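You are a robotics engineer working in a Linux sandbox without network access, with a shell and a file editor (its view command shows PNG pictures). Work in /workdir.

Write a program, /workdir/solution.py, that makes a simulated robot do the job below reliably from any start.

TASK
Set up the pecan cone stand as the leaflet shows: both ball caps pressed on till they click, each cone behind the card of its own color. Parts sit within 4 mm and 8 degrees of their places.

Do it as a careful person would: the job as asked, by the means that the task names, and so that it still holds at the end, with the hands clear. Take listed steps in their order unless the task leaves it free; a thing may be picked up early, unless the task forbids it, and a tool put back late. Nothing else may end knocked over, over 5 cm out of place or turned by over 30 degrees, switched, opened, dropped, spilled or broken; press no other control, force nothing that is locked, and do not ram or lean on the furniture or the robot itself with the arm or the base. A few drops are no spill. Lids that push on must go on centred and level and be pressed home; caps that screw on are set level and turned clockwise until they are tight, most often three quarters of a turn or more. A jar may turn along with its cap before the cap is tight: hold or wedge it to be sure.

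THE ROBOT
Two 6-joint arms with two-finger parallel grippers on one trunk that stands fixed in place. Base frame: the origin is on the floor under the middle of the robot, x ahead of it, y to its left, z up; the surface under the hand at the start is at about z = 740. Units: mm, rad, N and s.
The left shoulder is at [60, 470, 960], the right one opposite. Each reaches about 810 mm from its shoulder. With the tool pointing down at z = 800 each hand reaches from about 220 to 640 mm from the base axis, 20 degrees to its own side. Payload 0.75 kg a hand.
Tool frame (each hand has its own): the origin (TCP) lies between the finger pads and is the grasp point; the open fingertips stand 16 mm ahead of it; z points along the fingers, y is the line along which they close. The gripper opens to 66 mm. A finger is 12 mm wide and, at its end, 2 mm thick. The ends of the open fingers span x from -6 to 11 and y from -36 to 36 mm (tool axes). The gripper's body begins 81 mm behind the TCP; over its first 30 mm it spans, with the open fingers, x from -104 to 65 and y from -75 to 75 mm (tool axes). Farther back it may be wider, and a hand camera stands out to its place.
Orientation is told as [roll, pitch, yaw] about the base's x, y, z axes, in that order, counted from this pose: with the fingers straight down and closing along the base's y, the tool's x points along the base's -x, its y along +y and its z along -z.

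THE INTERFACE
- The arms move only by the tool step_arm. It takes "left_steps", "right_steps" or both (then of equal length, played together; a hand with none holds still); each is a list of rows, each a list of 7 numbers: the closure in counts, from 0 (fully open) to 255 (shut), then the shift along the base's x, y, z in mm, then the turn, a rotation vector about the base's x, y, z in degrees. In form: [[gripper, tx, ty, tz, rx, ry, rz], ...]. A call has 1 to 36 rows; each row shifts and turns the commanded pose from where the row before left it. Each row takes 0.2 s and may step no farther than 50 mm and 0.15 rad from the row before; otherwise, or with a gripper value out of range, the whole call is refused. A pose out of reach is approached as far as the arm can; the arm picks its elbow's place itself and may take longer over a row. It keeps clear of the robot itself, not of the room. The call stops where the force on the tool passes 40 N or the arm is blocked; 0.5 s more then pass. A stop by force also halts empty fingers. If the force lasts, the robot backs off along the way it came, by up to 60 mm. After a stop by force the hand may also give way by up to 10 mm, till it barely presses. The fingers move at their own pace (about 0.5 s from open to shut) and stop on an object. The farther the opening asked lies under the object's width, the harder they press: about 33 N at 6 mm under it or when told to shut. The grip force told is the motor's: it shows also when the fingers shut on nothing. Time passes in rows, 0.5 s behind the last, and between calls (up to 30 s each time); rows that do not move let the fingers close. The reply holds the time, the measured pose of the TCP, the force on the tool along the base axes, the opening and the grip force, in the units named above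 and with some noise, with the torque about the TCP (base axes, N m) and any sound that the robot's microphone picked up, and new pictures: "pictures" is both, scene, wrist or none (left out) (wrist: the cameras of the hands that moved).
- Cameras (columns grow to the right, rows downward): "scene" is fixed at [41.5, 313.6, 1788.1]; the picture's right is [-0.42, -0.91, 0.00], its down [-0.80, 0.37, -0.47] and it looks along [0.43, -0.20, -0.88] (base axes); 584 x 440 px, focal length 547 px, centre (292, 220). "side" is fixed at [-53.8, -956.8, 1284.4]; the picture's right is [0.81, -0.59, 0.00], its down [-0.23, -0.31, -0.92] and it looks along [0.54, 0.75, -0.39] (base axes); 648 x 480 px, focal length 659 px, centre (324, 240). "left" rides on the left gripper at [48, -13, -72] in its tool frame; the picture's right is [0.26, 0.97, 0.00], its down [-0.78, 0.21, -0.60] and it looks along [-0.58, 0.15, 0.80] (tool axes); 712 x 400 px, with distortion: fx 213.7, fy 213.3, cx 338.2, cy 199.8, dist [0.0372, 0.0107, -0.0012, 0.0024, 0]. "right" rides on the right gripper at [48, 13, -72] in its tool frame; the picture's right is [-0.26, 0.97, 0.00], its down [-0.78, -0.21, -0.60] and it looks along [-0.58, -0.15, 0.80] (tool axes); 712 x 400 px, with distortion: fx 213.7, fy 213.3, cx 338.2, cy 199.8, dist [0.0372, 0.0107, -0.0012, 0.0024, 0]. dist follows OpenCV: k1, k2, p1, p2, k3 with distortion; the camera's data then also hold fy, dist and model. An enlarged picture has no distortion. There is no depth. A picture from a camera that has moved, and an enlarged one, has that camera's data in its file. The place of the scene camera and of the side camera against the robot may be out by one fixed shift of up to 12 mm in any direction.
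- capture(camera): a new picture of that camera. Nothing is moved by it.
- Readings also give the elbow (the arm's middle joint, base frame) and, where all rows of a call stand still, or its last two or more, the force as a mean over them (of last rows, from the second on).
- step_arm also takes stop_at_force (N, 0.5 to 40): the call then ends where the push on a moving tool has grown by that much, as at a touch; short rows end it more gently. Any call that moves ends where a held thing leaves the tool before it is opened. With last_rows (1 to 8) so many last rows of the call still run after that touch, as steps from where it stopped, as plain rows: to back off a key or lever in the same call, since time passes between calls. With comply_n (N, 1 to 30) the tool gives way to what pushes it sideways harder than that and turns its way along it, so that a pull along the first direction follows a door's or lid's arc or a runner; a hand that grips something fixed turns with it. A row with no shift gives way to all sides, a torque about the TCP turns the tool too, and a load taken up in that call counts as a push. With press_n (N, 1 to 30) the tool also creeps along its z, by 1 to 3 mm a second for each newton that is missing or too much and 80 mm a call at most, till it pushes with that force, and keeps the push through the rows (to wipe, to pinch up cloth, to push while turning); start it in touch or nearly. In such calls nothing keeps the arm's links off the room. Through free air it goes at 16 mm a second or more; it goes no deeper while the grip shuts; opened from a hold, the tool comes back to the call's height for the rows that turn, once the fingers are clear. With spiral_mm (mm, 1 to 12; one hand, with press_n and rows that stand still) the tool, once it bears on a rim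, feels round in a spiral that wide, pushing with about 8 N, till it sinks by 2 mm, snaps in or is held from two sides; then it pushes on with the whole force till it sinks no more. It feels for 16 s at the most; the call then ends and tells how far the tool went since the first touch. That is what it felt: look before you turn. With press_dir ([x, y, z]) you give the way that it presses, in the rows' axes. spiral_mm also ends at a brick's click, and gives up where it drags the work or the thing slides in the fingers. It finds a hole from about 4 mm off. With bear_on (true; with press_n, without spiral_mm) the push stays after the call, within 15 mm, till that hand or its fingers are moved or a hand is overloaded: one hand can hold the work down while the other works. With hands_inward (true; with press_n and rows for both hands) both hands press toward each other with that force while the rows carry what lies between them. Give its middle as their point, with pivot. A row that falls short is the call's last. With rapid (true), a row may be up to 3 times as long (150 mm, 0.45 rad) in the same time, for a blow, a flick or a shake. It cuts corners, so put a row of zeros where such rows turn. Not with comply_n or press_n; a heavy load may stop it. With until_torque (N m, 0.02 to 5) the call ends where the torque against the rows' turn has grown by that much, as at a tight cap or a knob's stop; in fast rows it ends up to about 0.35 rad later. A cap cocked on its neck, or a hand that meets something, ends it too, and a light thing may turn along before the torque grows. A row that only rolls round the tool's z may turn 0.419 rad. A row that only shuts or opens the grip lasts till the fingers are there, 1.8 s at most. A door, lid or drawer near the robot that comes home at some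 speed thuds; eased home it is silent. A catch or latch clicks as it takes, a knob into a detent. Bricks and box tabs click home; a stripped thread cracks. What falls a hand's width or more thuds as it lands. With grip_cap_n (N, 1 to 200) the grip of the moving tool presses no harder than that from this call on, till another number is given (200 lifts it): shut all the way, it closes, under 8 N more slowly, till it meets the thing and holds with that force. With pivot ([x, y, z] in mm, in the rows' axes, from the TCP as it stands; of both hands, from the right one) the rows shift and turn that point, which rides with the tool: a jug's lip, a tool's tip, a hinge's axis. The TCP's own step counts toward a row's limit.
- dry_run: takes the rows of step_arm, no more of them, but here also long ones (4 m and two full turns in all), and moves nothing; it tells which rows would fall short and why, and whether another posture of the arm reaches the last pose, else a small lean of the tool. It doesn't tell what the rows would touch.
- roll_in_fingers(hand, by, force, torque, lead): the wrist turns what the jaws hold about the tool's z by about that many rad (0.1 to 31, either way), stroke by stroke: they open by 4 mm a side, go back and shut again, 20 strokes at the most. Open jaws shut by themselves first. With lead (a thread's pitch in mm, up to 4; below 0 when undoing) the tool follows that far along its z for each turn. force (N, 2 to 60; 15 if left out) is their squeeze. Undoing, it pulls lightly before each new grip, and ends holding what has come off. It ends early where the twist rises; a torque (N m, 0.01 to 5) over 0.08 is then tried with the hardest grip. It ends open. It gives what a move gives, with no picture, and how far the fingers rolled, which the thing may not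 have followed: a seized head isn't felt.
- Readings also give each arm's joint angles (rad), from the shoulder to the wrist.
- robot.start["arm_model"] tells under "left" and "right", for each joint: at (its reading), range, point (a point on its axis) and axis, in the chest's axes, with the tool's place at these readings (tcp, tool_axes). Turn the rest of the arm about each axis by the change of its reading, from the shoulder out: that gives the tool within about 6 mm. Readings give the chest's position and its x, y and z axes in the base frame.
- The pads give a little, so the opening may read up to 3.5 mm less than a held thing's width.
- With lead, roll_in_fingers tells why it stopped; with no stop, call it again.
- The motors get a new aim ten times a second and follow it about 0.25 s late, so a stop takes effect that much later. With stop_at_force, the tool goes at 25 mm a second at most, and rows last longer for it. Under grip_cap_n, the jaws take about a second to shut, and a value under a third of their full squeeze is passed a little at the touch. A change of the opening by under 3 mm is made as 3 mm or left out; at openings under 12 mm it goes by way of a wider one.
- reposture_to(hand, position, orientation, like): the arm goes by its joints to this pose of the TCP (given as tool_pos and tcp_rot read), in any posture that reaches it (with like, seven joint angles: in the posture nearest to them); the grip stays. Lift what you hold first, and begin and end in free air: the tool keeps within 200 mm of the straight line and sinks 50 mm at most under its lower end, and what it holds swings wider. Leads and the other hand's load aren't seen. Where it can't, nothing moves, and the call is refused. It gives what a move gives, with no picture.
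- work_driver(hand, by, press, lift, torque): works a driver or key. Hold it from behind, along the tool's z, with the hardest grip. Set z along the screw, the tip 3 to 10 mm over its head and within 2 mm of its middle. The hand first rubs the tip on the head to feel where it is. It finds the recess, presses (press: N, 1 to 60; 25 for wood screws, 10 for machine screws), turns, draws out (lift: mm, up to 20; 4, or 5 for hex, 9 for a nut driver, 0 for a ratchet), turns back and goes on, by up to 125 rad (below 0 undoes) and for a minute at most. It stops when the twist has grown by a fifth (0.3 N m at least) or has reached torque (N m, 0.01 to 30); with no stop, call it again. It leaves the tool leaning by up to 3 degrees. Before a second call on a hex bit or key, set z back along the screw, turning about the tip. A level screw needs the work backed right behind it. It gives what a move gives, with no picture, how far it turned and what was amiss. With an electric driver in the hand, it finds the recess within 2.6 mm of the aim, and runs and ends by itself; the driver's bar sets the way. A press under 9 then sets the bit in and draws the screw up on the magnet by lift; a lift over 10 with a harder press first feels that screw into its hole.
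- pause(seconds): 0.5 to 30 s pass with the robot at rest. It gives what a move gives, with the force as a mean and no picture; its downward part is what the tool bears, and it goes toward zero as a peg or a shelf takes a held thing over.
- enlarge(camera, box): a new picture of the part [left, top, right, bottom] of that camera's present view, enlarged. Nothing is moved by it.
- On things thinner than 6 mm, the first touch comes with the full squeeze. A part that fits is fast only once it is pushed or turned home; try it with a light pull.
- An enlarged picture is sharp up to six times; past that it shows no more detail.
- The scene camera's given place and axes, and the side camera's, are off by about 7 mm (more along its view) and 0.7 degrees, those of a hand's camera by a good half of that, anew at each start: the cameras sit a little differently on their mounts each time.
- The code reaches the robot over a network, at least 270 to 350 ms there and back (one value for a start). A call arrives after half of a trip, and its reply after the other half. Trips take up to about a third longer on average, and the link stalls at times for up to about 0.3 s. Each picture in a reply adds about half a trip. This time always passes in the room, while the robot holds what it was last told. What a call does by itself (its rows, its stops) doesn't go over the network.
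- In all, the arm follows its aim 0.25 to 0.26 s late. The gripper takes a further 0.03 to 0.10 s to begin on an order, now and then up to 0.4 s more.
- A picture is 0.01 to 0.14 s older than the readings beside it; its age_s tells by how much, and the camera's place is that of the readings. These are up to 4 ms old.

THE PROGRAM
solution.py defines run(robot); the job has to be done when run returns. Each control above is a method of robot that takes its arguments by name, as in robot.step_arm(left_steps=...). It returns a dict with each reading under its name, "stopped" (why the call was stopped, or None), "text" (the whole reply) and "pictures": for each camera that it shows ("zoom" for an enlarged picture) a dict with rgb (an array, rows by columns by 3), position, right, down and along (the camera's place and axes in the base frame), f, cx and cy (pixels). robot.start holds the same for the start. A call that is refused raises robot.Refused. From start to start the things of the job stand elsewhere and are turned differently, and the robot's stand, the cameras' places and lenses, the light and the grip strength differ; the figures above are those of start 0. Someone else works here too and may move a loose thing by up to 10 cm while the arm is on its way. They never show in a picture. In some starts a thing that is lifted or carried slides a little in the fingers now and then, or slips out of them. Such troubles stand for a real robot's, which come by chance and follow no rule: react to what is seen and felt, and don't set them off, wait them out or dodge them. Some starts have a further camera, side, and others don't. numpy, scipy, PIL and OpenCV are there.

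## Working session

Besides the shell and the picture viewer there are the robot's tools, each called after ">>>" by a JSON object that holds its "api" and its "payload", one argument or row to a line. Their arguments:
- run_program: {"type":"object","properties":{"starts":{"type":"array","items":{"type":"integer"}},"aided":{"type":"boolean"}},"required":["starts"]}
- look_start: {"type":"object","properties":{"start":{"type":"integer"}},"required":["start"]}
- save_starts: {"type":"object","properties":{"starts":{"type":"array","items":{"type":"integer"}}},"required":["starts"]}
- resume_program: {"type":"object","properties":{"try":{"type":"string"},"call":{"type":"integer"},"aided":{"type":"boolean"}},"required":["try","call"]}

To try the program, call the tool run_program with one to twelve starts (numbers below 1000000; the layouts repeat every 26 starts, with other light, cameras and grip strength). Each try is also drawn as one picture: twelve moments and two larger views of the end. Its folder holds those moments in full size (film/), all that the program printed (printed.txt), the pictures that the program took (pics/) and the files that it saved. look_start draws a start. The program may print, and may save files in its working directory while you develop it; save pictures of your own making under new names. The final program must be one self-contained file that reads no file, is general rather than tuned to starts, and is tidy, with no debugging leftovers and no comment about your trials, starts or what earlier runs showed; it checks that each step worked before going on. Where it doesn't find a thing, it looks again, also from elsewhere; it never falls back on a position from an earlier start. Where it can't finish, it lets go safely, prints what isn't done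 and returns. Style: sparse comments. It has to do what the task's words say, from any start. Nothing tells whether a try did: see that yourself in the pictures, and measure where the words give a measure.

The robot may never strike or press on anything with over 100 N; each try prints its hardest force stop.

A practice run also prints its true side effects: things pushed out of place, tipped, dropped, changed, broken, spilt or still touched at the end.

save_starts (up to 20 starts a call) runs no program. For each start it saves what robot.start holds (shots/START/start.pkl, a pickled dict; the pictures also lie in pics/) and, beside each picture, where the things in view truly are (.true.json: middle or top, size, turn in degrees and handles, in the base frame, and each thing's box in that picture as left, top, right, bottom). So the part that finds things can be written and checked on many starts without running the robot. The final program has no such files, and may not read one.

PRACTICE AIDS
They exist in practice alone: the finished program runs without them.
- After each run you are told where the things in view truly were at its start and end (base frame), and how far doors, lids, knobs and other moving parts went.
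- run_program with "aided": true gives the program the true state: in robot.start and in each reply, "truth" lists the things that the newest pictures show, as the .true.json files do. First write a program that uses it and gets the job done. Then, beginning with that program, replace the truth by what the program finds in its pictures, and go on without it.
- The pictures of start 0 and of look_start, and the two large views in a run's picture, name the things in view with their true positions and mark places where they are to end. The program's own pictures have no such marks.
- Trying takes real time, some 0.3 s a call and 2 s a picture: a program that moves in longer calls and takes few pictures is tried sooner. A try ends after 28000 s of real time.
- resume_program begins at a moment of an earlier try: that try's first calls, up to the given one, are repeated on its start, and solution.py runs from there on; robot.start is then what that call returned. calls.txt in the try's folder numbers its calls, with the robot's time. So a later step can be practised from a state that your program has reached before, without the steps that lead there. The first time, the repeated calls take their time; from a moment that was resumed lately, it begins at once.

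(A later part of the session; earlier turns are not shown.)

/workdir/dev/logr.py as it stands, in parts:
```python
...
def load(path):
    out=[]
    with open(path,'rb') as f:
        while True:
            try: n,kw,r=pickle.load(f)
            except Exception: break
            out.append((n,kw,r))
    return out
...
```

>>> {"api": "run_program", "payload": {
  "starts": [55,57,26,60]
}}

```text
start 55: the program ran to its end; ended at 1306 s after 620 calls; force stops 0; side effects: none; picture: runs/031_start55/film.png
truly, at the start (base frame, mm): stand base middle [582.0, -5.0, 748.0], turned -179.0 degrees; end board middle [470.0, -158.0, 812.0], turned -95.0 degrees; cone shelf middle [309.0, 26.0, 745.0], turned -85.0 degrees; sign post middle [503.0, -262.0, 788.0], turned -95.0 degrees; end board middle [465.0, -208.0, 812.0], turned -95.0 degrees; cone shelf middle [397.0, 28.0, 745.0], turned -88.0 degrees; sign post middle [419.0, -254.0, 788.0], turned -95.0 degrees; sign board middle [698.0, -205.0, 762.0], turned -168.0 degrees; red pecan cone middle [405.0, 255.0, 753.0], turned -90.0 degrees; red pecan cone middle [565.0, 331.0, 753.0], turned -90.0 degrees; red flavor card middle [459.0, -322.0, 766.0], turned -95.0 degrees; green pecan cone middle [405.0, 331.0, 753.0], turned -90.0 degrees; green pecan cone middle [565.0, 407.0, 753.0], turned -90.0 degrees; green flavor card middle [507.0, -326.0, 766.0], turned -95.0 degrees; blue pecan cone middle [405.0, 407.0, 753.0], turned -90.0 degrees; blue pecan cone middle [565.0, 255.0, 753.0], turned -90.0 degrees
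truly, at the end (base frame, mm): stand base middle [392.0, 22.0, 748.0], turned -19.0 degrees; end board middle [291.0, 72.0, 812.0], turned -19.0 degrees; cone shelf middle [408.0, 69.0, 861.0], turned -19.0 degrees; sign post middle [502.0, -262.0, 789.0], turned -95.0 degrees; end board middle [502.0, -1.0, 812.0], turned -19.0 degrees; cone shelf middle [385.0, 1.0, 833.0], turned -19.0 degrees; sign post middle [419.0, -254.0, 789.0], turned -95.0 degrees; sign board middle [698.0, -205.0, 762.0], turned -168.0 degrees; red pecan cone middle [405.0, 255.0, 753.0], turned -90.0 degrees; red pecan cone middle [565.0, 331.0, 753.0], turned -90.0 degrees; red flavor card middle [459.0, -322.0, 766.0], turned -95.0 degrees; green pecan cone middle [405.0, 331.0, 753.0], turned -90.0 degrees; green pecan cone middle [565.0, 407.0, 753.0], turned -90.0 degrees; green flavor card middle [507.0, -326.0, 766.0], turned -95.0 degrees; blue pecan cone middle [405.0, 407.0, 753.0], turned -90.0 degrees; blue pecan cone middle [565.0, 255.0, 753.0], turned -90.0 degrees
the right ball cap doesn't click; looking again
the right ball cap doesn't click; looking again
the right ball cap doesn't click; looking again
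the right ball cap doesn't click; looking again
the right ball cap doesn't click; looking again
the right ball cap doesn't click; looking again
the right ball cap doesn't click; looking again
the right ball cap doesn't click; looking again
the right ball cap doesn't click; looking again
giving up: the right ball cap doesn't click
not done: right ball cap, blue back cone, green back cone, red back cone, left sign post, right sign post, sign, blue front cone, green front cone, red front cone, blue card, green card, red card

start 57: the program ran to its end; ended at 3316 s after 1719 calls; force stops 0; side effects: none; picture: runs/031_start57/film.png
truly, at the start (base frame, mm): stand base middle [545.0, 52.0, 748.0], turned 82.0 degrees; end board middle [504.0, -163.0, 812.0], turned -100.0 degrees; cone shelf middle [304.0, 50.0, 745.0], turned -93.0 degrees; sign post middle [529.0, -268.0, 788.0], turned -100.0 degrees; end board middle [496.0, -212.0, 812.0], turned -100.0 degrees; cone shelf middle [393.0, 65.0, 745.0], turned -88.0 degrees; sign post middle [446.0, -255.0, 788.0], turned -100.0 degrees; sign board middle [667.0, -295.0, 762.0], turned -83.0 degrees; red pecan cone middle [405.0, 255.0, 753.0], turned -90.0 degrees; red pecan cone middle [565.0, 331.0, 753.0], turned -90.0 degrees; red flavor card middle [481.0, -325.0, 766.0], turned -100.0 degrees; green pecan cone middle [405.0, 331.0, 753.0], turned -90.0 degrees; green pecan cone middle [565.0, 407.0, 753.0], turned -90.0 degrees; green flavor card middle [528.0, -333.0, 766.0], turned -100.0 degrees; blue pecan cone middle [405.0, 407.0, 753.0], turned -90.0 degrees; blue pecan cone middle [565.0, 255.0, 753.0], turned -90.0 degrees
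truly, at the end (base frame, mm): stand base middle [381.0, -12.0, 748.0], turned -10.0 degrees; end board middle [273.0, 22.0, 812.0], turned -10.0 degrees; cone shelf middle [378.0, -33.0, 833.0], turned -10.0 degrees; sign post middle [529.0, -268.0, 789.0], turned -100.0 degrees; end board middle [494.0, -18.0, 812.0], turned -10.0 degrees; cone shelf middle [374.0, 2.0, 857.0], turned -10.0 degrees; sign post middle [446.0, -255.0, 789.0], turned -100.0 degrees; sign board middle [667.0, -295.0, 762.0], turned -83.0 degrees; red pecan cone middle [405.0, 255.0, 753.0], turned -90.0 degrees; red pecan cone middle [565.0, 331.0, 753.0], turned -90.0 degrees; red flavor card middle [481.0, -325.0, 766.0], turned -100.0 degrees; green pecan cone middle [405.0, 331.0, 753.0], turned -90.0 degrees; green pecan cone middle [565.0, 407.0, 753.0], turned -90.0 degrees; green flavor card middle [528.0, -333.0, 766.0], turned -100.0 degrees; blue pecan cone middle [405.0, 407.0, 753.0], turned -90.0 degrees; blue pecan cone middle [565.0, 255.0, 753.0], turned -90.0 degrees
the shelf slipped out of the left hand; looking again
the fingers don't get down round the shelf; looking again
the shelf doesn't go in; looking again
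the shelf isn't to be seen where it should be; looking again
the shelf isn't to be seen where it should be; looking again
the shelf isn't to be seen where it should be; looking again
the shelf isn't to be seen where it should be; looking again
the shelf isn't to be seen where it should be; looking again
there is no part for the back shelf; looking again
there is no part for the back shelf; looking again
there is no part for the back shelf; looking again
there is no part for the back shelf; looking again
there is no part for the back shelf; looking again
there is no part for the back shelf; looking again
there is no part for the back shelf; looking again
there is no part for the back shelf; looking again
there is no part for the back shelf; looking again
giving up: there is no part for the back shelf
not done: back shelf, left ball cap, right ball cap, blue back cone, green back cone, red back cone, left sign post, right sign post, sign, blue front cone, green front cone, red front cone, blue card, green card, red card

start 26: the program ran to its end; ended at 1906 s after 901 calls; force stops 0; side effects: none; picture: runs/031_start26/film.png
truly, at the start (base frame, mm): stand base middle [592.0, 70.0, 748.0], turned -85.0 degrees; end board middle [510.0, -123.0, 812.0], turned -86.0 degrees; cone shelf middle [355.0, 70.0, 745.0], turned -90.0 degrees; sign post middle [558.0, -220.0, 788.0], turned -86.0 degrees; end board middle [513.0, -173.0, 812.0], turned -86.0 degrees; cone shelf middle [441.0, 55.0, 745.0], turned -92.0 degrees; sign post middle [474.0, -225.0, 788.0], turned -86.0 degrees; sign board middle [516.0, -409.0, 762.0], turned -164.0 degrees; red pecan cone middle [455.0, 255.0, 753.0], turned -90.0 degrees; red pecan cone middle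 [615.0, 331.0, 753.0], turned -90.0 degrees; red flavor card middle [524.0, -286.0, 766.0], turned -86.0 degrees; green pecan cone middle [455.0, 331.0, 753.0], turned -90.0 degrees; green pecan cone middle [615.0, 407.0, 753.0], turned -90.0 degrees; green flavor card middle [572.0, -283.0, 766.0], turned -86.0 degrees; blue pecan cone middle [455.0, 407.0, 753.0], turned -90.0 degrees; blue pecan cone middle [615.0, 255.0, 753.0], turned -90.0 degrees
truly, at the end (base frame, mm): stand base middle [431.0, 30.0, 748.0], turned -3.0 degrees; end board middle [544.0, 38.0, 812.0], turned -4.0 degrees; cone shelf middle [434.0, 80.0, 861.0], turned -3.0 degrees; sign post middle [546.0, 74.0, 908.0], turned -18.0 degrees; end board middle [320.0, 51.0, 812.0], turned -4.0 degrees; cone shelf middle [429.0, 9.0, 833.0], turned -3.0 degrees; sign post middle [323.0, 87.0, 908.0], turned -109.0 degrees; sign board middle [434.0, 80.0, 959.0], turned 177.0 degrees; red pecan cone middle [366.0, 84.0, 854.0], turned -74.0 degrees; red pecan cone middle [361.0, 13.0, 825.0], turned -48.0 degrees; red flavor card middle [359.0, -37.0, 766.0], turned -3.0 degrees; green pecan cone middle [434.0, 80.0, 854.0], turned -68.0 degrees; green pecan cone middle [429.0, 9.0, 826.0], turned -66.0 degrees; green flavor card middle [427.0, -41.0, 766.0], turned -3.0 degrees; blue pecan cone middle [502.0, 76.0, 854.0], turned -67.0 degrees; blue pecan cone middle [497.0, 5.0, 826.0], turned -76.0 degrees
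the stand is set up

start 60: the program ran to its end; ended at 2039 s after 1010 calls; force stops 0; side effects: none; picture: runs/031_start60/film.png
truly, at the start (base frame, mm): stand base middle [546.0, 67.0, 748.0], turned -86.0 degrees; end board middle [484.0, -196.0, 812.0], turned -89.0 degrees; cone shelf middle [301.0, 37.0, 745.0], turned -92.0 degrees; sign post middle [528.0, -295.0, 788.0], turned -89.0 degrees; end board middle [485.0, -246.0, 812.0], turned -89.0 degrees; cone shelf middle [399.0, -2.0, 745.0], turned -86.0 degrees; sign post middle [444.0, -297.0, 788.0], turned -89.0 degrees; sign board middle [625.0, -231.0, 762.0], turned -107.0 degrees; red pecan cone middle [405.0, 255.0, 753.0], turned -90.0 degrees; red pecan cone middle [565.0, 331.0, 753.0], turned -90.0 degrees; red flavor card middle [492.0, -360.0, 766.0], turned -89.0 degrees; green pecan cone middle [405.0, 331.0, 753.0], turned -90.0 degrees; green pecan cone middle [565.0, 407.0, 753.0], turned -90.0 degrees; green flavor card middle [540.0, -359.0, 766.0], turned -89.0 degrees; blue pecan cone middle [405.0, 407.0, 753.0], turned -90.0 degrees; blue pecan cone middle [565.0, 255.0, 753.0], turned -90.0 degrees
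truly, at the end (base frame, mm): stand base middle [397.0, 8.0, 748.0], turned -36.0 degrees; end board middle [316.0, 86.0, 812.0], turned -36.0 degrees; cone shelf middle [427.0, 48.0, 861.0], turned -36.0 degrees; sign post middle [518.0, -18.0, 908.0], turned -126.0 degrees; end board middle [497.0, -47.0, 812.0], turned -36.0 degrees; cone shelf middle [384.0, -10.0, 833.0], turned -36.0 degrees; sign post middle [337.0, 115.0, 908.0], turned -83.0 degrees; sign board middle [427.0, 48.0, 959.0], turned -36.0 degrees; red pecan cone middle [372.0, 88.0, 853.0], turned -81.0 degrees; red pecan cone middle [330.0, 31.0, 826.0], turned -100.0 degrees; red flavor card middle [300.0, -9.0, 766.0], turned -36.0 degrees; green pecan cone middle [427.0, 48.0, 853.0], turned -59.0 degrees; green pecan cone middle [383.0, -11.0, 826.0], turned -81.0 degrees; green flavor card middle [355.0, -50.0, 766.0], turned -36.0 degrees; blue pecan cone middle [482.0, 8.0, 853.0], turned -104.0 degrees; blue pecan cone middle [439.0, -50.0, 826.0], turned -99.0 degrees
the cap isn't where it was; looking again
the post doesn't go in; looking again
the sign isn't where it was; looking again
the red cone isn't where it was; looking again
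the red cone isn't where it was; looking again
the stand is set up
```

```bash
cd /workdir; awk '/CHECKPOINT left ball cap/{p=1} p{print}' runs/031_start55/dev.txt | grep -v "^ " | cut -c1-200 | head -70
```

```text
[356] CHECKPOINT left ball cap wall 629s
[356] grasp right cap at [ 306. -232.  740.] lean 20
[357] set_fingers 36 -> 36.5
[360] look44 right0.84 cap 0.84 d[ 0.7 -0.4  0. ] [0. 0. 0.] rb[-0.1  0.1  0.1]0.01 0.1s
[362] review []
[363] descend miss [-0.  -1.3 -1.2] [-0.3  0.   0. ] z 797.2 way [ 1.  1.  1.  1. -1. -1.]
[364] descend miss [-1.2  0.1 -1.3] [-0.   0.1  0.4] z 797.3 way [ 1.  1.  1.  1. -1. -1.]
[365] descend miss [-0.5  0.8 -0.2] [-0.1 -0.1 -0.2] z 796.2 way [ 1.  1.  1.  1. -1. -1.]
[366] move miss [0.3 1.1 0.2] [ 0.3 -0.3 -0.1] z 760.7 F [-0.8, -1.1, 3.2]
[367] set_fingers 0 -> 22.0
[368] move miss [ 0.5 -0.4  0.9] [-0.2 -0.2 -0.1] z 772.0 F [4.7, 4.6, -6.1]
[369] move miss [ 0.6 -0.3  0.5] [ 0.1 -0.4 -0.1] z 796.5 F [-0.9, 0.5, -5.9]
[369] put_up right right ball cap
[374] look45 right0.84,scene0.87,side0.78 cap 0.81 d[-0.6  0.7  0.5] [-0.2 -0.1 -0.1] | base 0.82 d[ 0.5 -0.2 -0. ] [-0.  0. -0.] rb[0.2 0.2 0. ]0.05 0.5s
[375] descend miss [-1.3  0.2 -1.9] [-0.1 -0.   0.3] z 875.0 way [ 1.  1.  1. -1. -1.  1.]
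[378] look46 right0.82,scene0.86,side0.77 cap 0.84 d[-0.1  0.2  0.2] [ 0.  -0.   0.1] | base 0.81 d[-0. -0. -0.] [ 0. -0.  0.] rb[0.1 0.4 0.1]0.08 0.5s
[379] descend miss [ 0.1  0.  -0.1] [ 0.   0.2 -0.3] z 873.1 way [ 1.  1.  1. -1. -1.  1.]
[380] move miss [ 0.5 -1.  -1. ] [-0.   0.4 -0.3] z 865.0 F [1.3, 1.3, 3.5]
[381] move miss [-0.  -1.3 -3.2] [-0.3  0.4 -0.4] z 859.1 F [1.0, 1.7, 7.2]
[381] holds True right ball cap off [-0.5  1.2  1.2] tilt 0.5
[382] push (9, 9, 9) at [479.1 -36.4 858.9] F [2.3, 1.2, 9.3] w 22.0 
[383] push (13, 13, 13) at [477.  -36.6 854.2] F [-1.0, -0.6, 10.7] w 22.0 
[384] push (0, 0) at [477.3 -36.8 854.3] F [-0.3, -2.2, 4.1] w 22.0 
[387] look47 right0.84,scene0.89,side0.79 cap 0.78 d[0.1 0.6 3.5] [-0.1  0.4 -0.1] | base 0.84 d[0.  0.2 0. ] [ 0. -0. -0.] rb[0.2 0.4 0. ]0.05 1.3s
[387] holds True right ball cap off [-0.9 -0.2 -0.3] tilt 0.4
[388] !! None ['heard: snap']
[388] set_fingers 36 -> 36.1
[389] move miss [-0.9 -1.9 -1.4] [-0.3  0.  -0.2] z 890.9 F [1.3, 2.5, -5.8]
[392] look48 right0.81,scene0.88,side0.78 cap 0.90 d[-0.2 -0.2  1. ] [ 0.2  0.  -0.3] rb[ 0.6  0.4 -0. ]0.06 0.4s
[393] set_fingers 7 -> 7.9
[394] descend miss [-0.4 -0.4 -0.2] [ 0.1 -0.1 -0. ] z 881.6 way [ 1.  1.  1. -1. -1.  1.]
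[395] move miss [-1.  -0.3 -2.6] [-0.1  0.3  0. ] z 876.0 F [0.6, 1.2, 7.0]
[396] push (9, 9, 9) at [477.1 -37.5 875.8] F [1.7, 2.8, 9.4] w 7.9 
[397] push (13, 13, 13) at [476.2 -37.3 875.6] F [3.4, 3.5, 15.7] w 7.9 
[398] push (16, 16, 16) at [475.1 -36.9 875.4] F [4.9, 8.1, 20.7] w 7.9 
[399] push (19, 19, 19) at [474.8 -36.7 875.2] F [3.1, 3.4, 25.4] w 7.9 
[400] push (22, 22, 22) at [474.  -36.7 875. ] F [5.1, 5.2, 30.7] w 7.9 
[401] push (0, 0) at [474.2 -37.  875.8] F [1.6, 1.8, 6.1] w 8.1 
[402] move miss [-1.  -2.2 -1.5] [-0.4  0.2 -0.1] z 902.3 F [1.5, 0.7, -5.0]
[402] TROUBLE the right ball cap doesn't click
[402] recover ...
[413] review []
[413] recover lost ['leaflet']
[414] set_fingers 36 -> 36.1
[419] look49 right0.88,scene0.85,side0.85 cap 0.85 d[0.2 0.2 0.8] [0.  0.  0.1] rb[ 0.6  0.3 -0.3]0.14 0.5s
[420] set_fingers 7 -> 7.9
[421] descend miss [-0.1  0.3  0.2] [0.  0.1 0. ] z 881.1 way [ 1.  1.  1.  1. -1. -1.]
[422] move miss [-1.7  0.1 -2.7] [-0.2  0.3  0.4] z 876.0 F [2.5, 2.4, 6.9]
[423] push (9, 9, 9) at [483.2 -43.8 875.8] F [-0.3, -0.7, 8.8] w 7.9 
[424] push (13, 13, 13) at [482.3 -43.5 875.4] F [-5.8, -5.3, 13.0] w 7.9 
[425] push (16, 16, 16) at [482.6 -43.5 875.2] F [6.5, 5.1, 21.7] w 7.9 
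[426] push (19, 19, 19) at [482.1 -43.4 875. ] F [-2.9, -2.3, 24.3] w 7.9 
[427] push (22, 22, 22) at [482.  -43.7 874.8] F [0.2, -1.4, 30.9] w 7.9 
[428] push (0, 0) at [482.5 -43.8 875.5] F [1.3, 1.3, 6.4] w 8.1 
[429] move miss [-0.8 -2.2 -1.5] [-0.2  0.  -0.4] z 902.0 F [1.6, 0.6, -6.0]
[429] TROUBLE the right ball cap doesn't click
[429] recover ...
[440] review []
[440] recover lost ['leaflet']
[441] set_fingers 36 -> 35.9
[446] look50 right0.78,scene0.85,side0.88 cap 0.86 d[ 0.8  0.2 -0. ] [ 0.  -0.   0.1] rb[-0.1  0.3 -0.2]0.06 0.5s
[447] set_fingers 7 -> 7.7
[448] descend miss [0.3 0.8 0.8] [ 0.1 -0.1  0.2] z 882.9 way [ 1.  1.  1.  1. -1. -1.]
[449] move miss [ 0.4  0.2 -2.4] [-0.  -0.1  0.3] z 878.1 F [-1.3, -1.7, 6.5]
[450] push (9, 9, 9) at [483.4 -37.5 878. ] F [-3.7, -3.6, 8.2] w 7.7 
[451] push (13, 13, 13) at [483.3 -37.5 877.8] F [0.5, -0.3, 16.2] w 7.7 
[452] push (16, 16, 16) at [483.  -37.6 877.6] F [9.3, 7.3, 22.3] w 7.9 
[453] push (19, 19, 19) at [483.3 -37.8 877.4] F [6.8, 6.5, 27.1] w 7.9 
[454] push (0, 0) at [483.3 -38.  878.1] F [-0.7, -1.4, 6.3] w 7.9 
[455] move miss [ 0.1 -0.8  0.7] [-0.1 -0.  -0.3] z 902.4 F [0.5, 1.1, -5.8]
```

View /workdir/runs/031_start55/film.png

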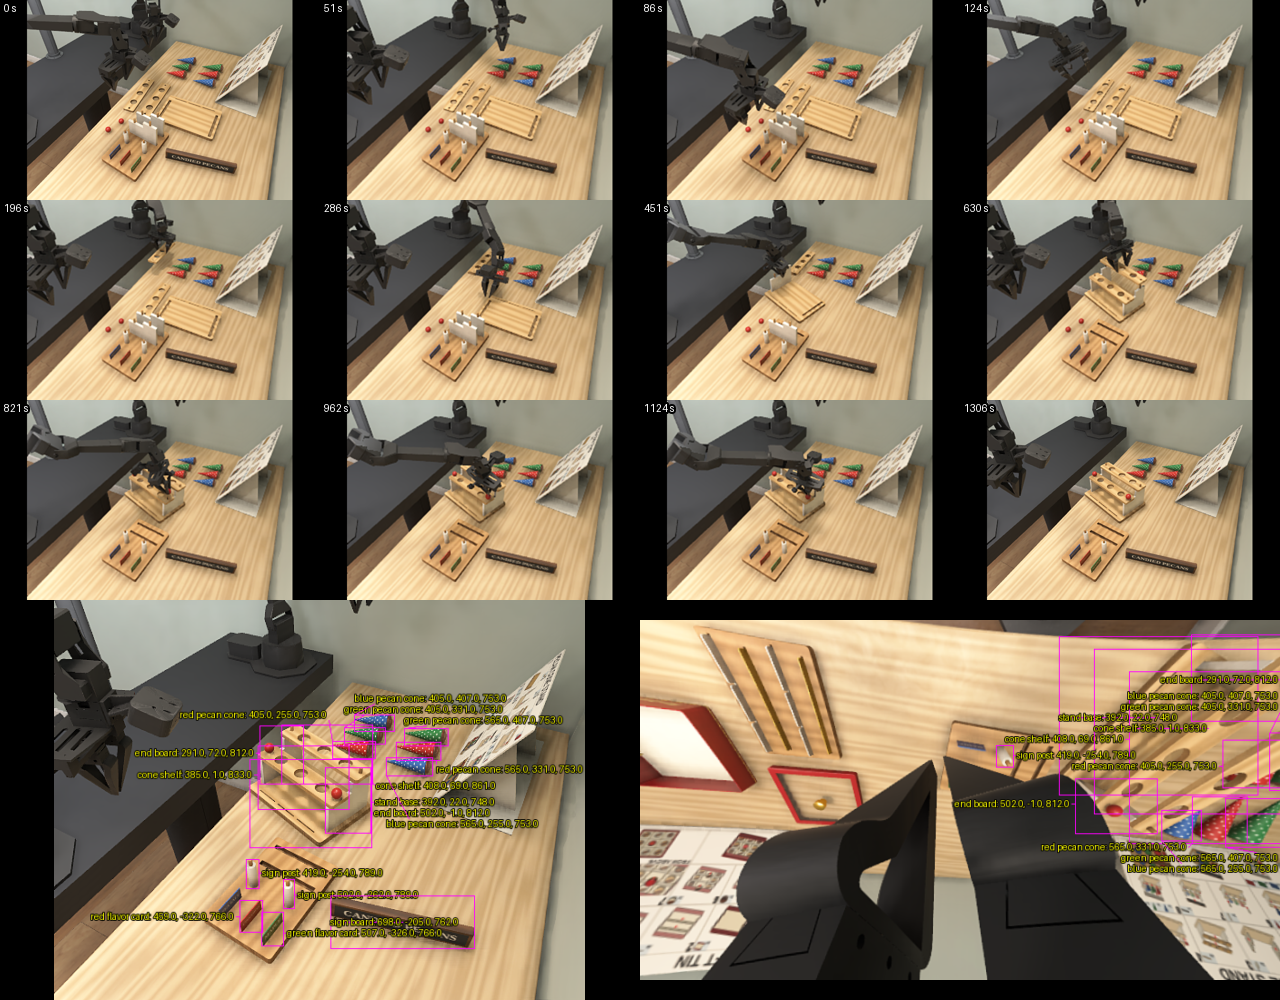

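```bash
cd /workdir; awk '/CHECKPOINT right end board/{p=1} p{print}' runs/031_start57/dev.txt | grep -v "^ " | grep -v descend | cut -c1-200 | awk 'NR<45 || /TROUBLE|CHECKP|review \[\(|grasp|put_up|lost|!!|lay/' | head -130; python3 - <<'EOF'
import sys,glob; sys.path.insert(0,'/workdir/dev')
from logr import load
for r in sorted(glob.glob('/workdir/runs/031_*')):
    L=load(r+'/log.pkl'); print(r,[(i,n,[l for l in x['text'].split('\n') if 'heard' in l]) for i,(n,k,x) in enumerate(L) if 'heard' in x.get('text','')])
print([x for n,k,x in L if n=='enlarge'][5]['text'][:300])
EOF
```

```text
[212] CHECKPOINT right end board wall 373s
[212] grasp left shelf at [263. 314. 750.] lean 20
[213] set_fingers 66 -> 65.9
[215] look23 left0.91 shelf 0.86 d[0.5 0.  0. ] [ 0.   0.  -0.1] lb[1.1 0.2 0.1]0.29 0.2s
[217] review []
[219] move miss [-0.1  0.5 -0.7] [-0.2  0.   0.1] z 768.7 F [1.9, -0.8, 4.3]
[220] set_fingers 0 -> 53.4
[221] move miss [ 0.7 -0.1  1.3] [ 0.1  0.1 -0.1] z 780.1 F [4.2, -4.1, -7.5]
[222] !! stopped in row 5 (left hand): the held thing left the tool; the commanded pose is now the measured one ['stopped in row 5 (left hand): the held thing left the tool; the commanded pose is now 
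[222] TROUBLE the shelf slipped out of the left hand
[222] recover ...
[224] set_fingers 8.0 -> 8.0
[237] review []
[273] recover lost ['shelf']
[273] grasp left shelf at [275. 311. 740.] lean 20
[274] set_fingers 66 -> 65.9
[277] look24 left0.66 shelf 0.47 d[-0.1 -0.5  0. ] [0.  0.  0.1] lb[ 0.8 -0.1  0.5]0.25 0.4s
[279] review []
[282] move miss [-3.   2.5 -0.9] [ 0.4  0.4 -0.1] z 759.0 F [-0.1, 1.0, 2.8]
[283] move miss [-1.7  1.2  1.3] [ 0.1  0.2 -0.1] z 786.7 F [4.1, -4.4, -7.0]
[285] move miss [-1.9  2.1 -8.6] [ 0.1  1.3 -1.5] z 766.1 F [-7.1, 2.1, 34.2]
[286] move miss [0.2 0.7 0.2] [0.1 0.1 0. ] z 787.8 F [-0.6, 0.8, -6.9]
[288] move miss [ -2.9   3.  -10.3] [ 0.4  1.6 -1.5] z 765.9 F [-8.7, 3.8, 36.4]
[289] move miss [-1.   1.6  0.8] [ 0.2 -0.   0.1] z 787.3 F [4.5, -4.6, -6.5]
[289] TROUBLE the fingers don't get down round the shelf
[289] recover ...
[302] review []
[338] recover lost ['shelf']
[338] grasp left shelf at [275. 310. 740.] lean 10
[339] set_fingers 66 -> 65.9
[342] look25 left0.95 shelf 0.94 d[11.8  2.5  0. ] [0. 0. 1.] lb[ 0.3 -0.1  0.2]0.43 0.5s
[344] review []
[346] move miss [-0.1 -1.1 -2.5] [-0.3 -0.1  0.6] z 761.0 F [-1.4, 3.3, 12.9]
[347] move miss [0.3 1.2 0.2] [ 0.2 -0.3  0.1] z 788.3 F [-0.4, -1.0, -6.6]
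[350] move miss [ 1.  -1.9 -2.1] [-0.7 -0.6  1.2] z 758.8 F [-6.3, 6.0, 18.7]
[351] set_fingers 0 -> 53.4
[352] move miss [0.3 0.4 1. ] [ 0.  -0.2 -0.3] z 769.7 F [1.2, -0.8, -8.7]
[353] move miss [ 1.3 -0.1  2.1] [-0.1 -0.2  0.2] z 787.6 F [0.1, 0.2, -7.8]
[353] put_up left front shelf
[359] look26 left0.61,scene0.77,side0.79 shelf 0.57 d[-0.5 -0.5 -0.6] [-1.4  0.1  0.6] | base 0.82 d[-0.9  0.1  0. ] [ 0.  -0.   0.1] lb[-0.3 -0.7 -1.1]0.26 1.2s
[363] look27 left0.60,scene0.73,side0.72 shelf 0.45 d[-0.2  0.6  0.3] [ 1.6 -0.2  0.1] | base 0.78 d[-0.  -0.1  0. ] [-0.  0.  0.] lb[-0.5 -0.2 -1. ]0.19 1.4s
[366] move miss [ 0.3  0.4 -1.6] [ 0.1 -0.1 -0. ] z 863.9 F [-0.6, -0.7, 1.8]
[367] move miss [ -3.2   2.1 -13.7] [0.5 0.9 0.2] z 857.8 F [4.8, -7.1, 15.9]
[368] push (4, 4, 4, 0, 0) at [374.2 -31.6 857.8] F [-2.3, 5.1, 2.7] w 53.4 
[631] TROUBLE the shelf doesn't go in
[680] recover lost ['shelf']
[680] put_up left front shelf
[781] TROUBLE the shelf isn't to be seen where it should be
[830] recover lost ['shelf']
[830] lay [492. 154. 740.]
[840] grasp left shelf at [493. 154. 740.] lean 20
[855] put_up left front shelf
[864] TROUBLE the shelf isn't to be seen where it should be
[913] recover lost ['shelf']
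[913] put_up left front shelf
[922] TROUBLE the shelf isn't to be seen where it should be
[971] recover lost ['shelf']
[971] lay [492. 154. 740.]
[982] grasp left shelf at [493. 150. 740.] lean 10
[1001] put_up left front shelf
[1139] TROUBLE the shelf isn't to be seen where it should be
[1188] recover lost ['shelf']
[1188] put_up left front shelf
[1227] TROUBLE the shelf isn't to be seen where it should be
[1276] recover lost ['shelf']
[1276] lay [492. 154. 740.]
[1286] grasp left shelf at [493. 152. 740.] lean 10
[1298] put_up left front shelf
[1321] CHECKPOINT front shelf wall 2397s
[1321] TROUBLE there is no part for the back shelf
[1370] recover lost ['shelf']
[1370] TROUBLE there is no part for the back shelf
[1383] review [('red cone', [625.0, 361.0, 753.0], True)]
[1419] recover lost ['shelf']
[1419] TROUBLE there is no part for the back shelf
[1468] recover lost ['shelf']
[1468] TROUBLE there is no part for the back shelf
[1517] recover lost ['shelf']
[1517] TROUBLE there is no part for the back shelf
[1566] recover lost ['shelf']
[1566] TROUBLE there is no part for the back shelf
[1615] recover lost ['shelf']
[1615] TROUBLE there is no part for the back shelf
[1664] recover lost ['shelf']
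[1664] TROUBLE there is no part for the back shelf
[1713] recover lost ['shelf']
[1713] TROUBLE there is no part for the back shelf
/workdir/runs/031_start26 [(351, 'step_arm', ['heard: snap']), (395, 'step_arm', ['heard: snap'])]
/workdir/runs/031_start55 [(354, 'step_arm', ['heard: snap']), (388, 'step_arm', ['heard: snap'])]
/workdir/runs/031_start57 []
/workdir/runs/031_start60 [(338, 'step_arm', ['heard: snap']), (370, 'step_arm', ['heard: snap'])]
1.56 times; it has an f, cx and cy of its own
```

View /workdir/runs/031_start57/film.png

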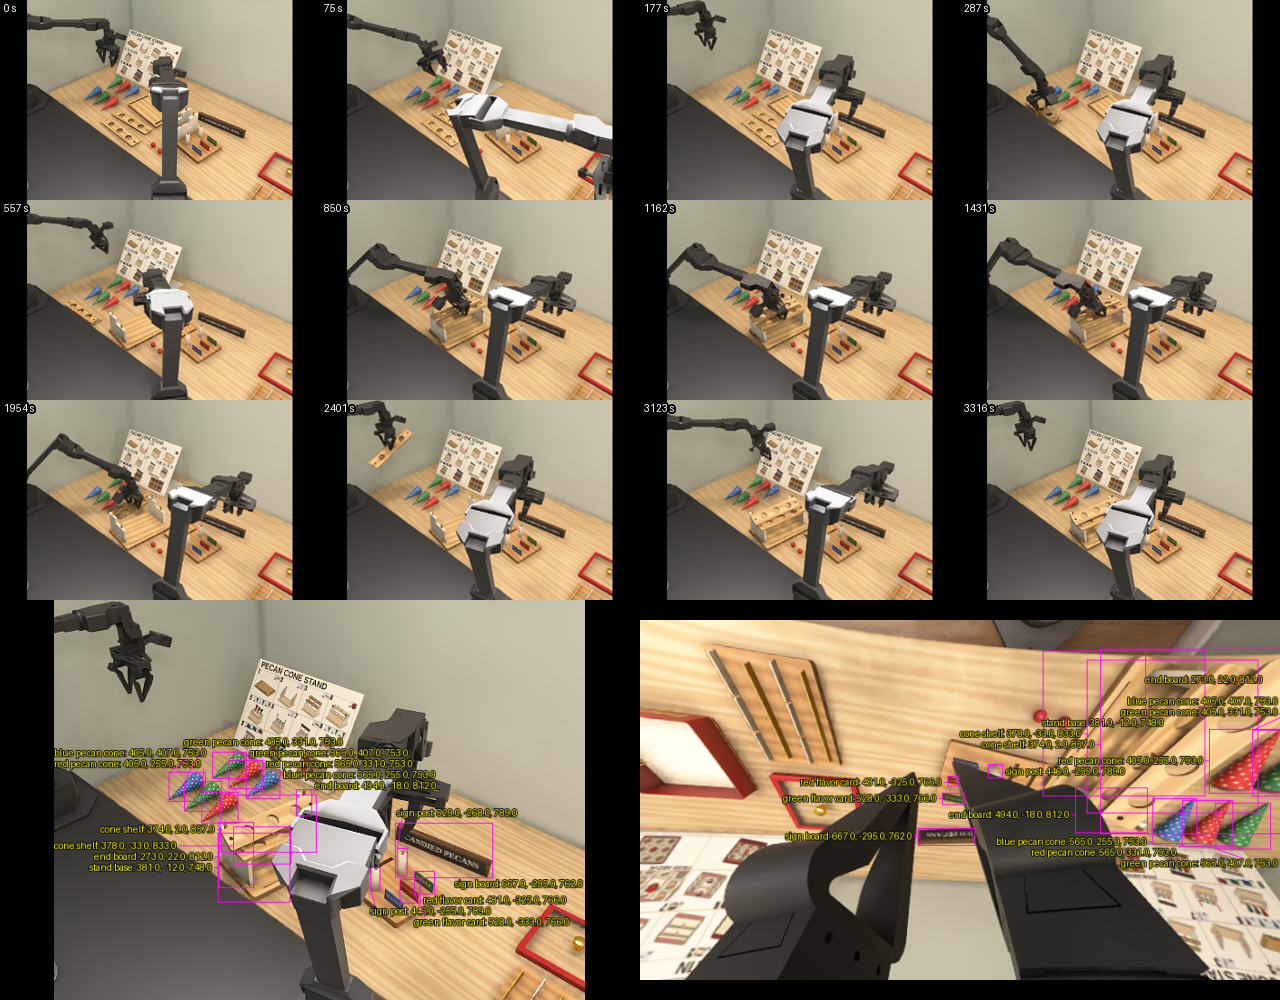

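```bash
cd /workdir; awk '/put_up .* post/{p=1} p{print} /TROUBLE the post/{exit}' runs/031_start60/dev.txt | grep -v "^ " | cut -c1-170 | tail -n 150 | awk 'NR<40 || NR>135'; grep -n "review \[(" runs/031_start60/dev.txt runs/031_start26/dev.txt; for s in 26 60; do grep CHECKP runs/031_start$s/dev.txt | sed 's/CHECKPOINT //; s/ wall//' | tr '\n' ';'; echo; done
```

```text
[486] put_up right left sign post
[493] look55 right0.61,scene0.73,side0.71 post 0.59 d[-2.2 -3.2  2.1] [-0.8  0.4 -0.1] | base 0.65 d[0.1 0.2 0. ] [-0.   0.  -0.1] rb[-3.8 -4.3  2.4]0.68 1.5s
[494] descend miss [0.  0.8 2.5] [ 0.5 -0.2  0.2] z 950.9 way [ 1.  1.  1.  1. -1. -1.]
[497] look56 right0.54,scene0.77,side0.77 post 0.61 d[ 0.6  0.8 -0.7] [ 0.2 -0.3 -0.2] | base 0.65 d[0.4 0.7 0. ] [ 0.  -0.   0.1] rb[-3.1 -2.9  1.3]0.54 1.4s
[498] descend miss [-0.1 -0.1  1.5] [-0. -0. -0.] z 951.4 way [ 1.  1.  1.  1. -1. -1.]
[499] move miss [-1.1 -2.4 -5.3] [-1.1  0.3  0. ] z 949.1 F [4.5, 9.2, 9.6]
[500] move miss [ 0.5 -0.8 -1. ] [ 0.1  0.2 -0.4] z 956.8 F [1.8, 5.5, -4.0]
[501] descend miss [-0.3  0.6 -1.7] [ 0.2  0.1 -0.1] z 954.6 way [ 1.  1.  1.  1. -1. -1.]
[502] descend miss [0.4 1.1 1.8] [ 0.2 -0.2  0. ] z 951.1 way [ 1.  1.  1.  1. -1. -1.]
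[503] descend miss [ 0.6 -0.2 -0.9] [-0.3 -0.1  0.2] z 953.8 way [ 1.  1.  1.  1. -1. -1.]
[504] move miss [-0.  -2.5 -5.1] [-0.8  0.2 -0.2] z 948.9 F [3.4, 6.3, 9.0]
[505] move miss [ 0.5 -1.6 -1. ] [-0.2  0.2 -0.4] z 956.8 F [4.9, 7.3, -2.7]
[506] descend miss [-0.7  0.1 -0.6] [0.1 0.1 0. ] z 953.5 way [ 1.  1.  1.  1. -1. -1.]
[507] move miss [-0.7 -2.8 -5.2] [-0.6  0.4 -0.1] z 949.0 F [3.0, 4.5, 8.2]
[508] move miss [ 1.8 -0.9  1.2] [ 0.  -0.1 -0.5] z 954.6 F [2.0, 3.3, -5.0]
[509] descend miss [ 0.2 -0.6  1.7] [-0.1  0.2 -0.2] z 951.2 way [ 1.  1.  1.  1. -1. -1.]
[512] look57 right0.64,scene0.76,side0.80 post 0.66 d[-1.9 -6.3  2.2] [-5.4  2.7  0.1] | base 0.70 d[-0.1 -0.2  0. ] [-0.  0.  0.] rb[-1.8 -3.3  2.7]0.53 1.5s
[513] descend miss [-0.8  0.8 -1.5] [-0.1  0.   0.2] z 953.5 way [ 1.  1.  1.  1. -1. -1.]
[514] descend miss [-0.3  0.3 -1.2] [-0.1 -0.2  0.1] z 953.2 way [ 1.  1.  1.  1. -1. -1.]
[515] move miss [-0.9 -1.9 -7.2] [-0.9  0.3 -0.2] z 950.1 F [0.7, 2.8, 9.1]
[516] move miss [ 0.7 -1.2  0.7] [-0.   0.1 -0.2] z 955.4 F [1.4, 3.4, -5.4]
[517] descend miss [ 0.4 -0.8 -0.1] [-0.1 -0.2 -0.1] z 952.1 way [ 1.  1.  1.  1. -1. -1.]
[518] descend miss [-0.4  0.3  0.3] [-0.1  0.2  0.3] z 951.7 way [ 1.  1.  1.  1. -1. -1.]
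[519] move miss [-0.3 -1.6 -7.1] [-0.7  0.6 -0. ] z 950.0 F [-2.9, -6.3, 5.0]
[520] move miss [ 0.8 -0.4  0.9] [-0.  -0.1  0. ] z 955.1 F [1.4, 3.4, -5.6]
[521] descend miss [1.4 0.6 2.4] [ 0.4 -0.3 -0.2] z 949.6 way [ 1.  1.  1.  1. -1. -1.]
[522] descend miss [ 0.1 -0.6 -0.7] [-0.2  0.1 -0.1] z 952.7 way [ 1.  1.  1.  1. -1. -1.]
[523] move miss [-0.4 -2.  -6.9] [-0.9  0.3  0. ] z 949.8 F [0.8, 2.1, 8.0]
[524] move miss [ 0.6 -0.3  0.9] [-0.  -0.1 -0.2] z 954.9 F [-0.1, 2.8, -4.4]
[525] descend miss [-0.4 -0.3 -1.3] [ 0.   0.4 -0.1] z 953.3 way [ 1.  1.  1.  1. -1. -1.]
[528] look58 right0.62,scene0.76,side0.79 post 0.65 d[-0.9 -2.7  0.2] [-2.5  0.8 -0. ] | base 0.70 d[-0.   0.2  0. ] [ 0.  -0.  -0.1] rb[-1.5 -2.3  2.2]0.52 1.5s
[529] descend miss [-0.2  0.3 -1. ] [ 0.1 -0.   0.2] z 952.2 way [ 1.  1.  1.  1. -1. -1.]
[530] move miss [ 0.5 -2.6 -7.4] [-0.9  0.2 -0.2] z 949.5 F [1.0, 1.9, 8.4]
[531] move miss [ 1. -2.  0.] [-0.3 -0.2 -0.1] z 955.4 F [1.0, 2.1, -5.5]
[532] descend miss [-0.6  0.2  0.7] [-0.3 -0.   0.3] z 950.4 way [ 1.  1.  1.  1. -1. -1.]
[533] move miss [-0.2 -1.2 -7.3] [-0.8  0.2 -0.3] z 949.4 F [-4.1, -10.4, 5.0]
[534] move miss [ 0.1 -1.3  0.2] [ 0.  -0.1 -0. ] z 955.2 F [1.5, 2.5, -5.7]
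[535] descend miss [-0.5  0.3 -0.6] [ 0. -0.  0.] z 951.9 way [ 1.  1.  1.  1. -1. -1.]
[536] move miss [-0.6 -2.2 -7.1] [-0.8  0.3 -0. ] z 949.3 F [0.6, 2.1, 8.2]
runs/031_start60/dev.txt:187:[299] review [('cap', [305.0, -156.0, 751.0], False)]
runs/031_start60/dev.txt:427:[617] review [('sign', [614.0, -271.0, 762.0], True)]
runs/031_start60/dev.txt:430:[628] review [('sign', [624.0, -229.0, 762.0], True)]
runs/031_start60/dev.txt:541:[783] review [('red cone', [563.0, 334.0, 753.0], True)]
runs/031_start60/dev.txt:549:[800] review [('red cone', [563.0, 334.0, 753.0], True)]
[59] survey 144s;[82] bring_base 189s;[105] bring_base 226s;[134] bring_base 277s;[134] bring_base 282s;[172] left end board 340s;[219] right end board 400s;[254] front shelf 452s;[288] back shelf 504s;[353] left ball cap 599s;[397] right ball cap 661s;[433] blue back cone 716s;[466] green back cone 766s;[496] red back cone 812s;[532] left sign post 865s;[569] right sign post 924s;[619] sign 1008s;[642] blue front cone 1043s;[674] blue front cone 1098s;[700] green front cone 1137s;[732] green front cone 1192s;[756] red front cone 1227s;[788] red front cone 1289s;[825] blue card 1352s;[856] green card 1397s;[891] red card 1452s;[901] inspect 1464s;
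[59] survey 118s;[82] bring_base 168s;[110] bring_base 213s;[141] bring_base 262s;[141] bring_base 267s;[176] left end board 319s;[215] right end board 370s;[253] front shelf 427s;[293] back shelf 486s;[344] left ball cap 572s;[376] right ball cap 621s;[411] blue back cone 676s;[444] green back cone 724s;[474] red back cone 771s;[611] left sign post 1001s;[663] right sign post 1072s;[712] sign 1149s;[742] blue front cone 1196s;[776] green front cone 1259s;[851] red front cone 1365s;[883] blue card 1409s;[968] green card 1558s;[1000] red card 1609s;[1010] inspect 1624s;
```

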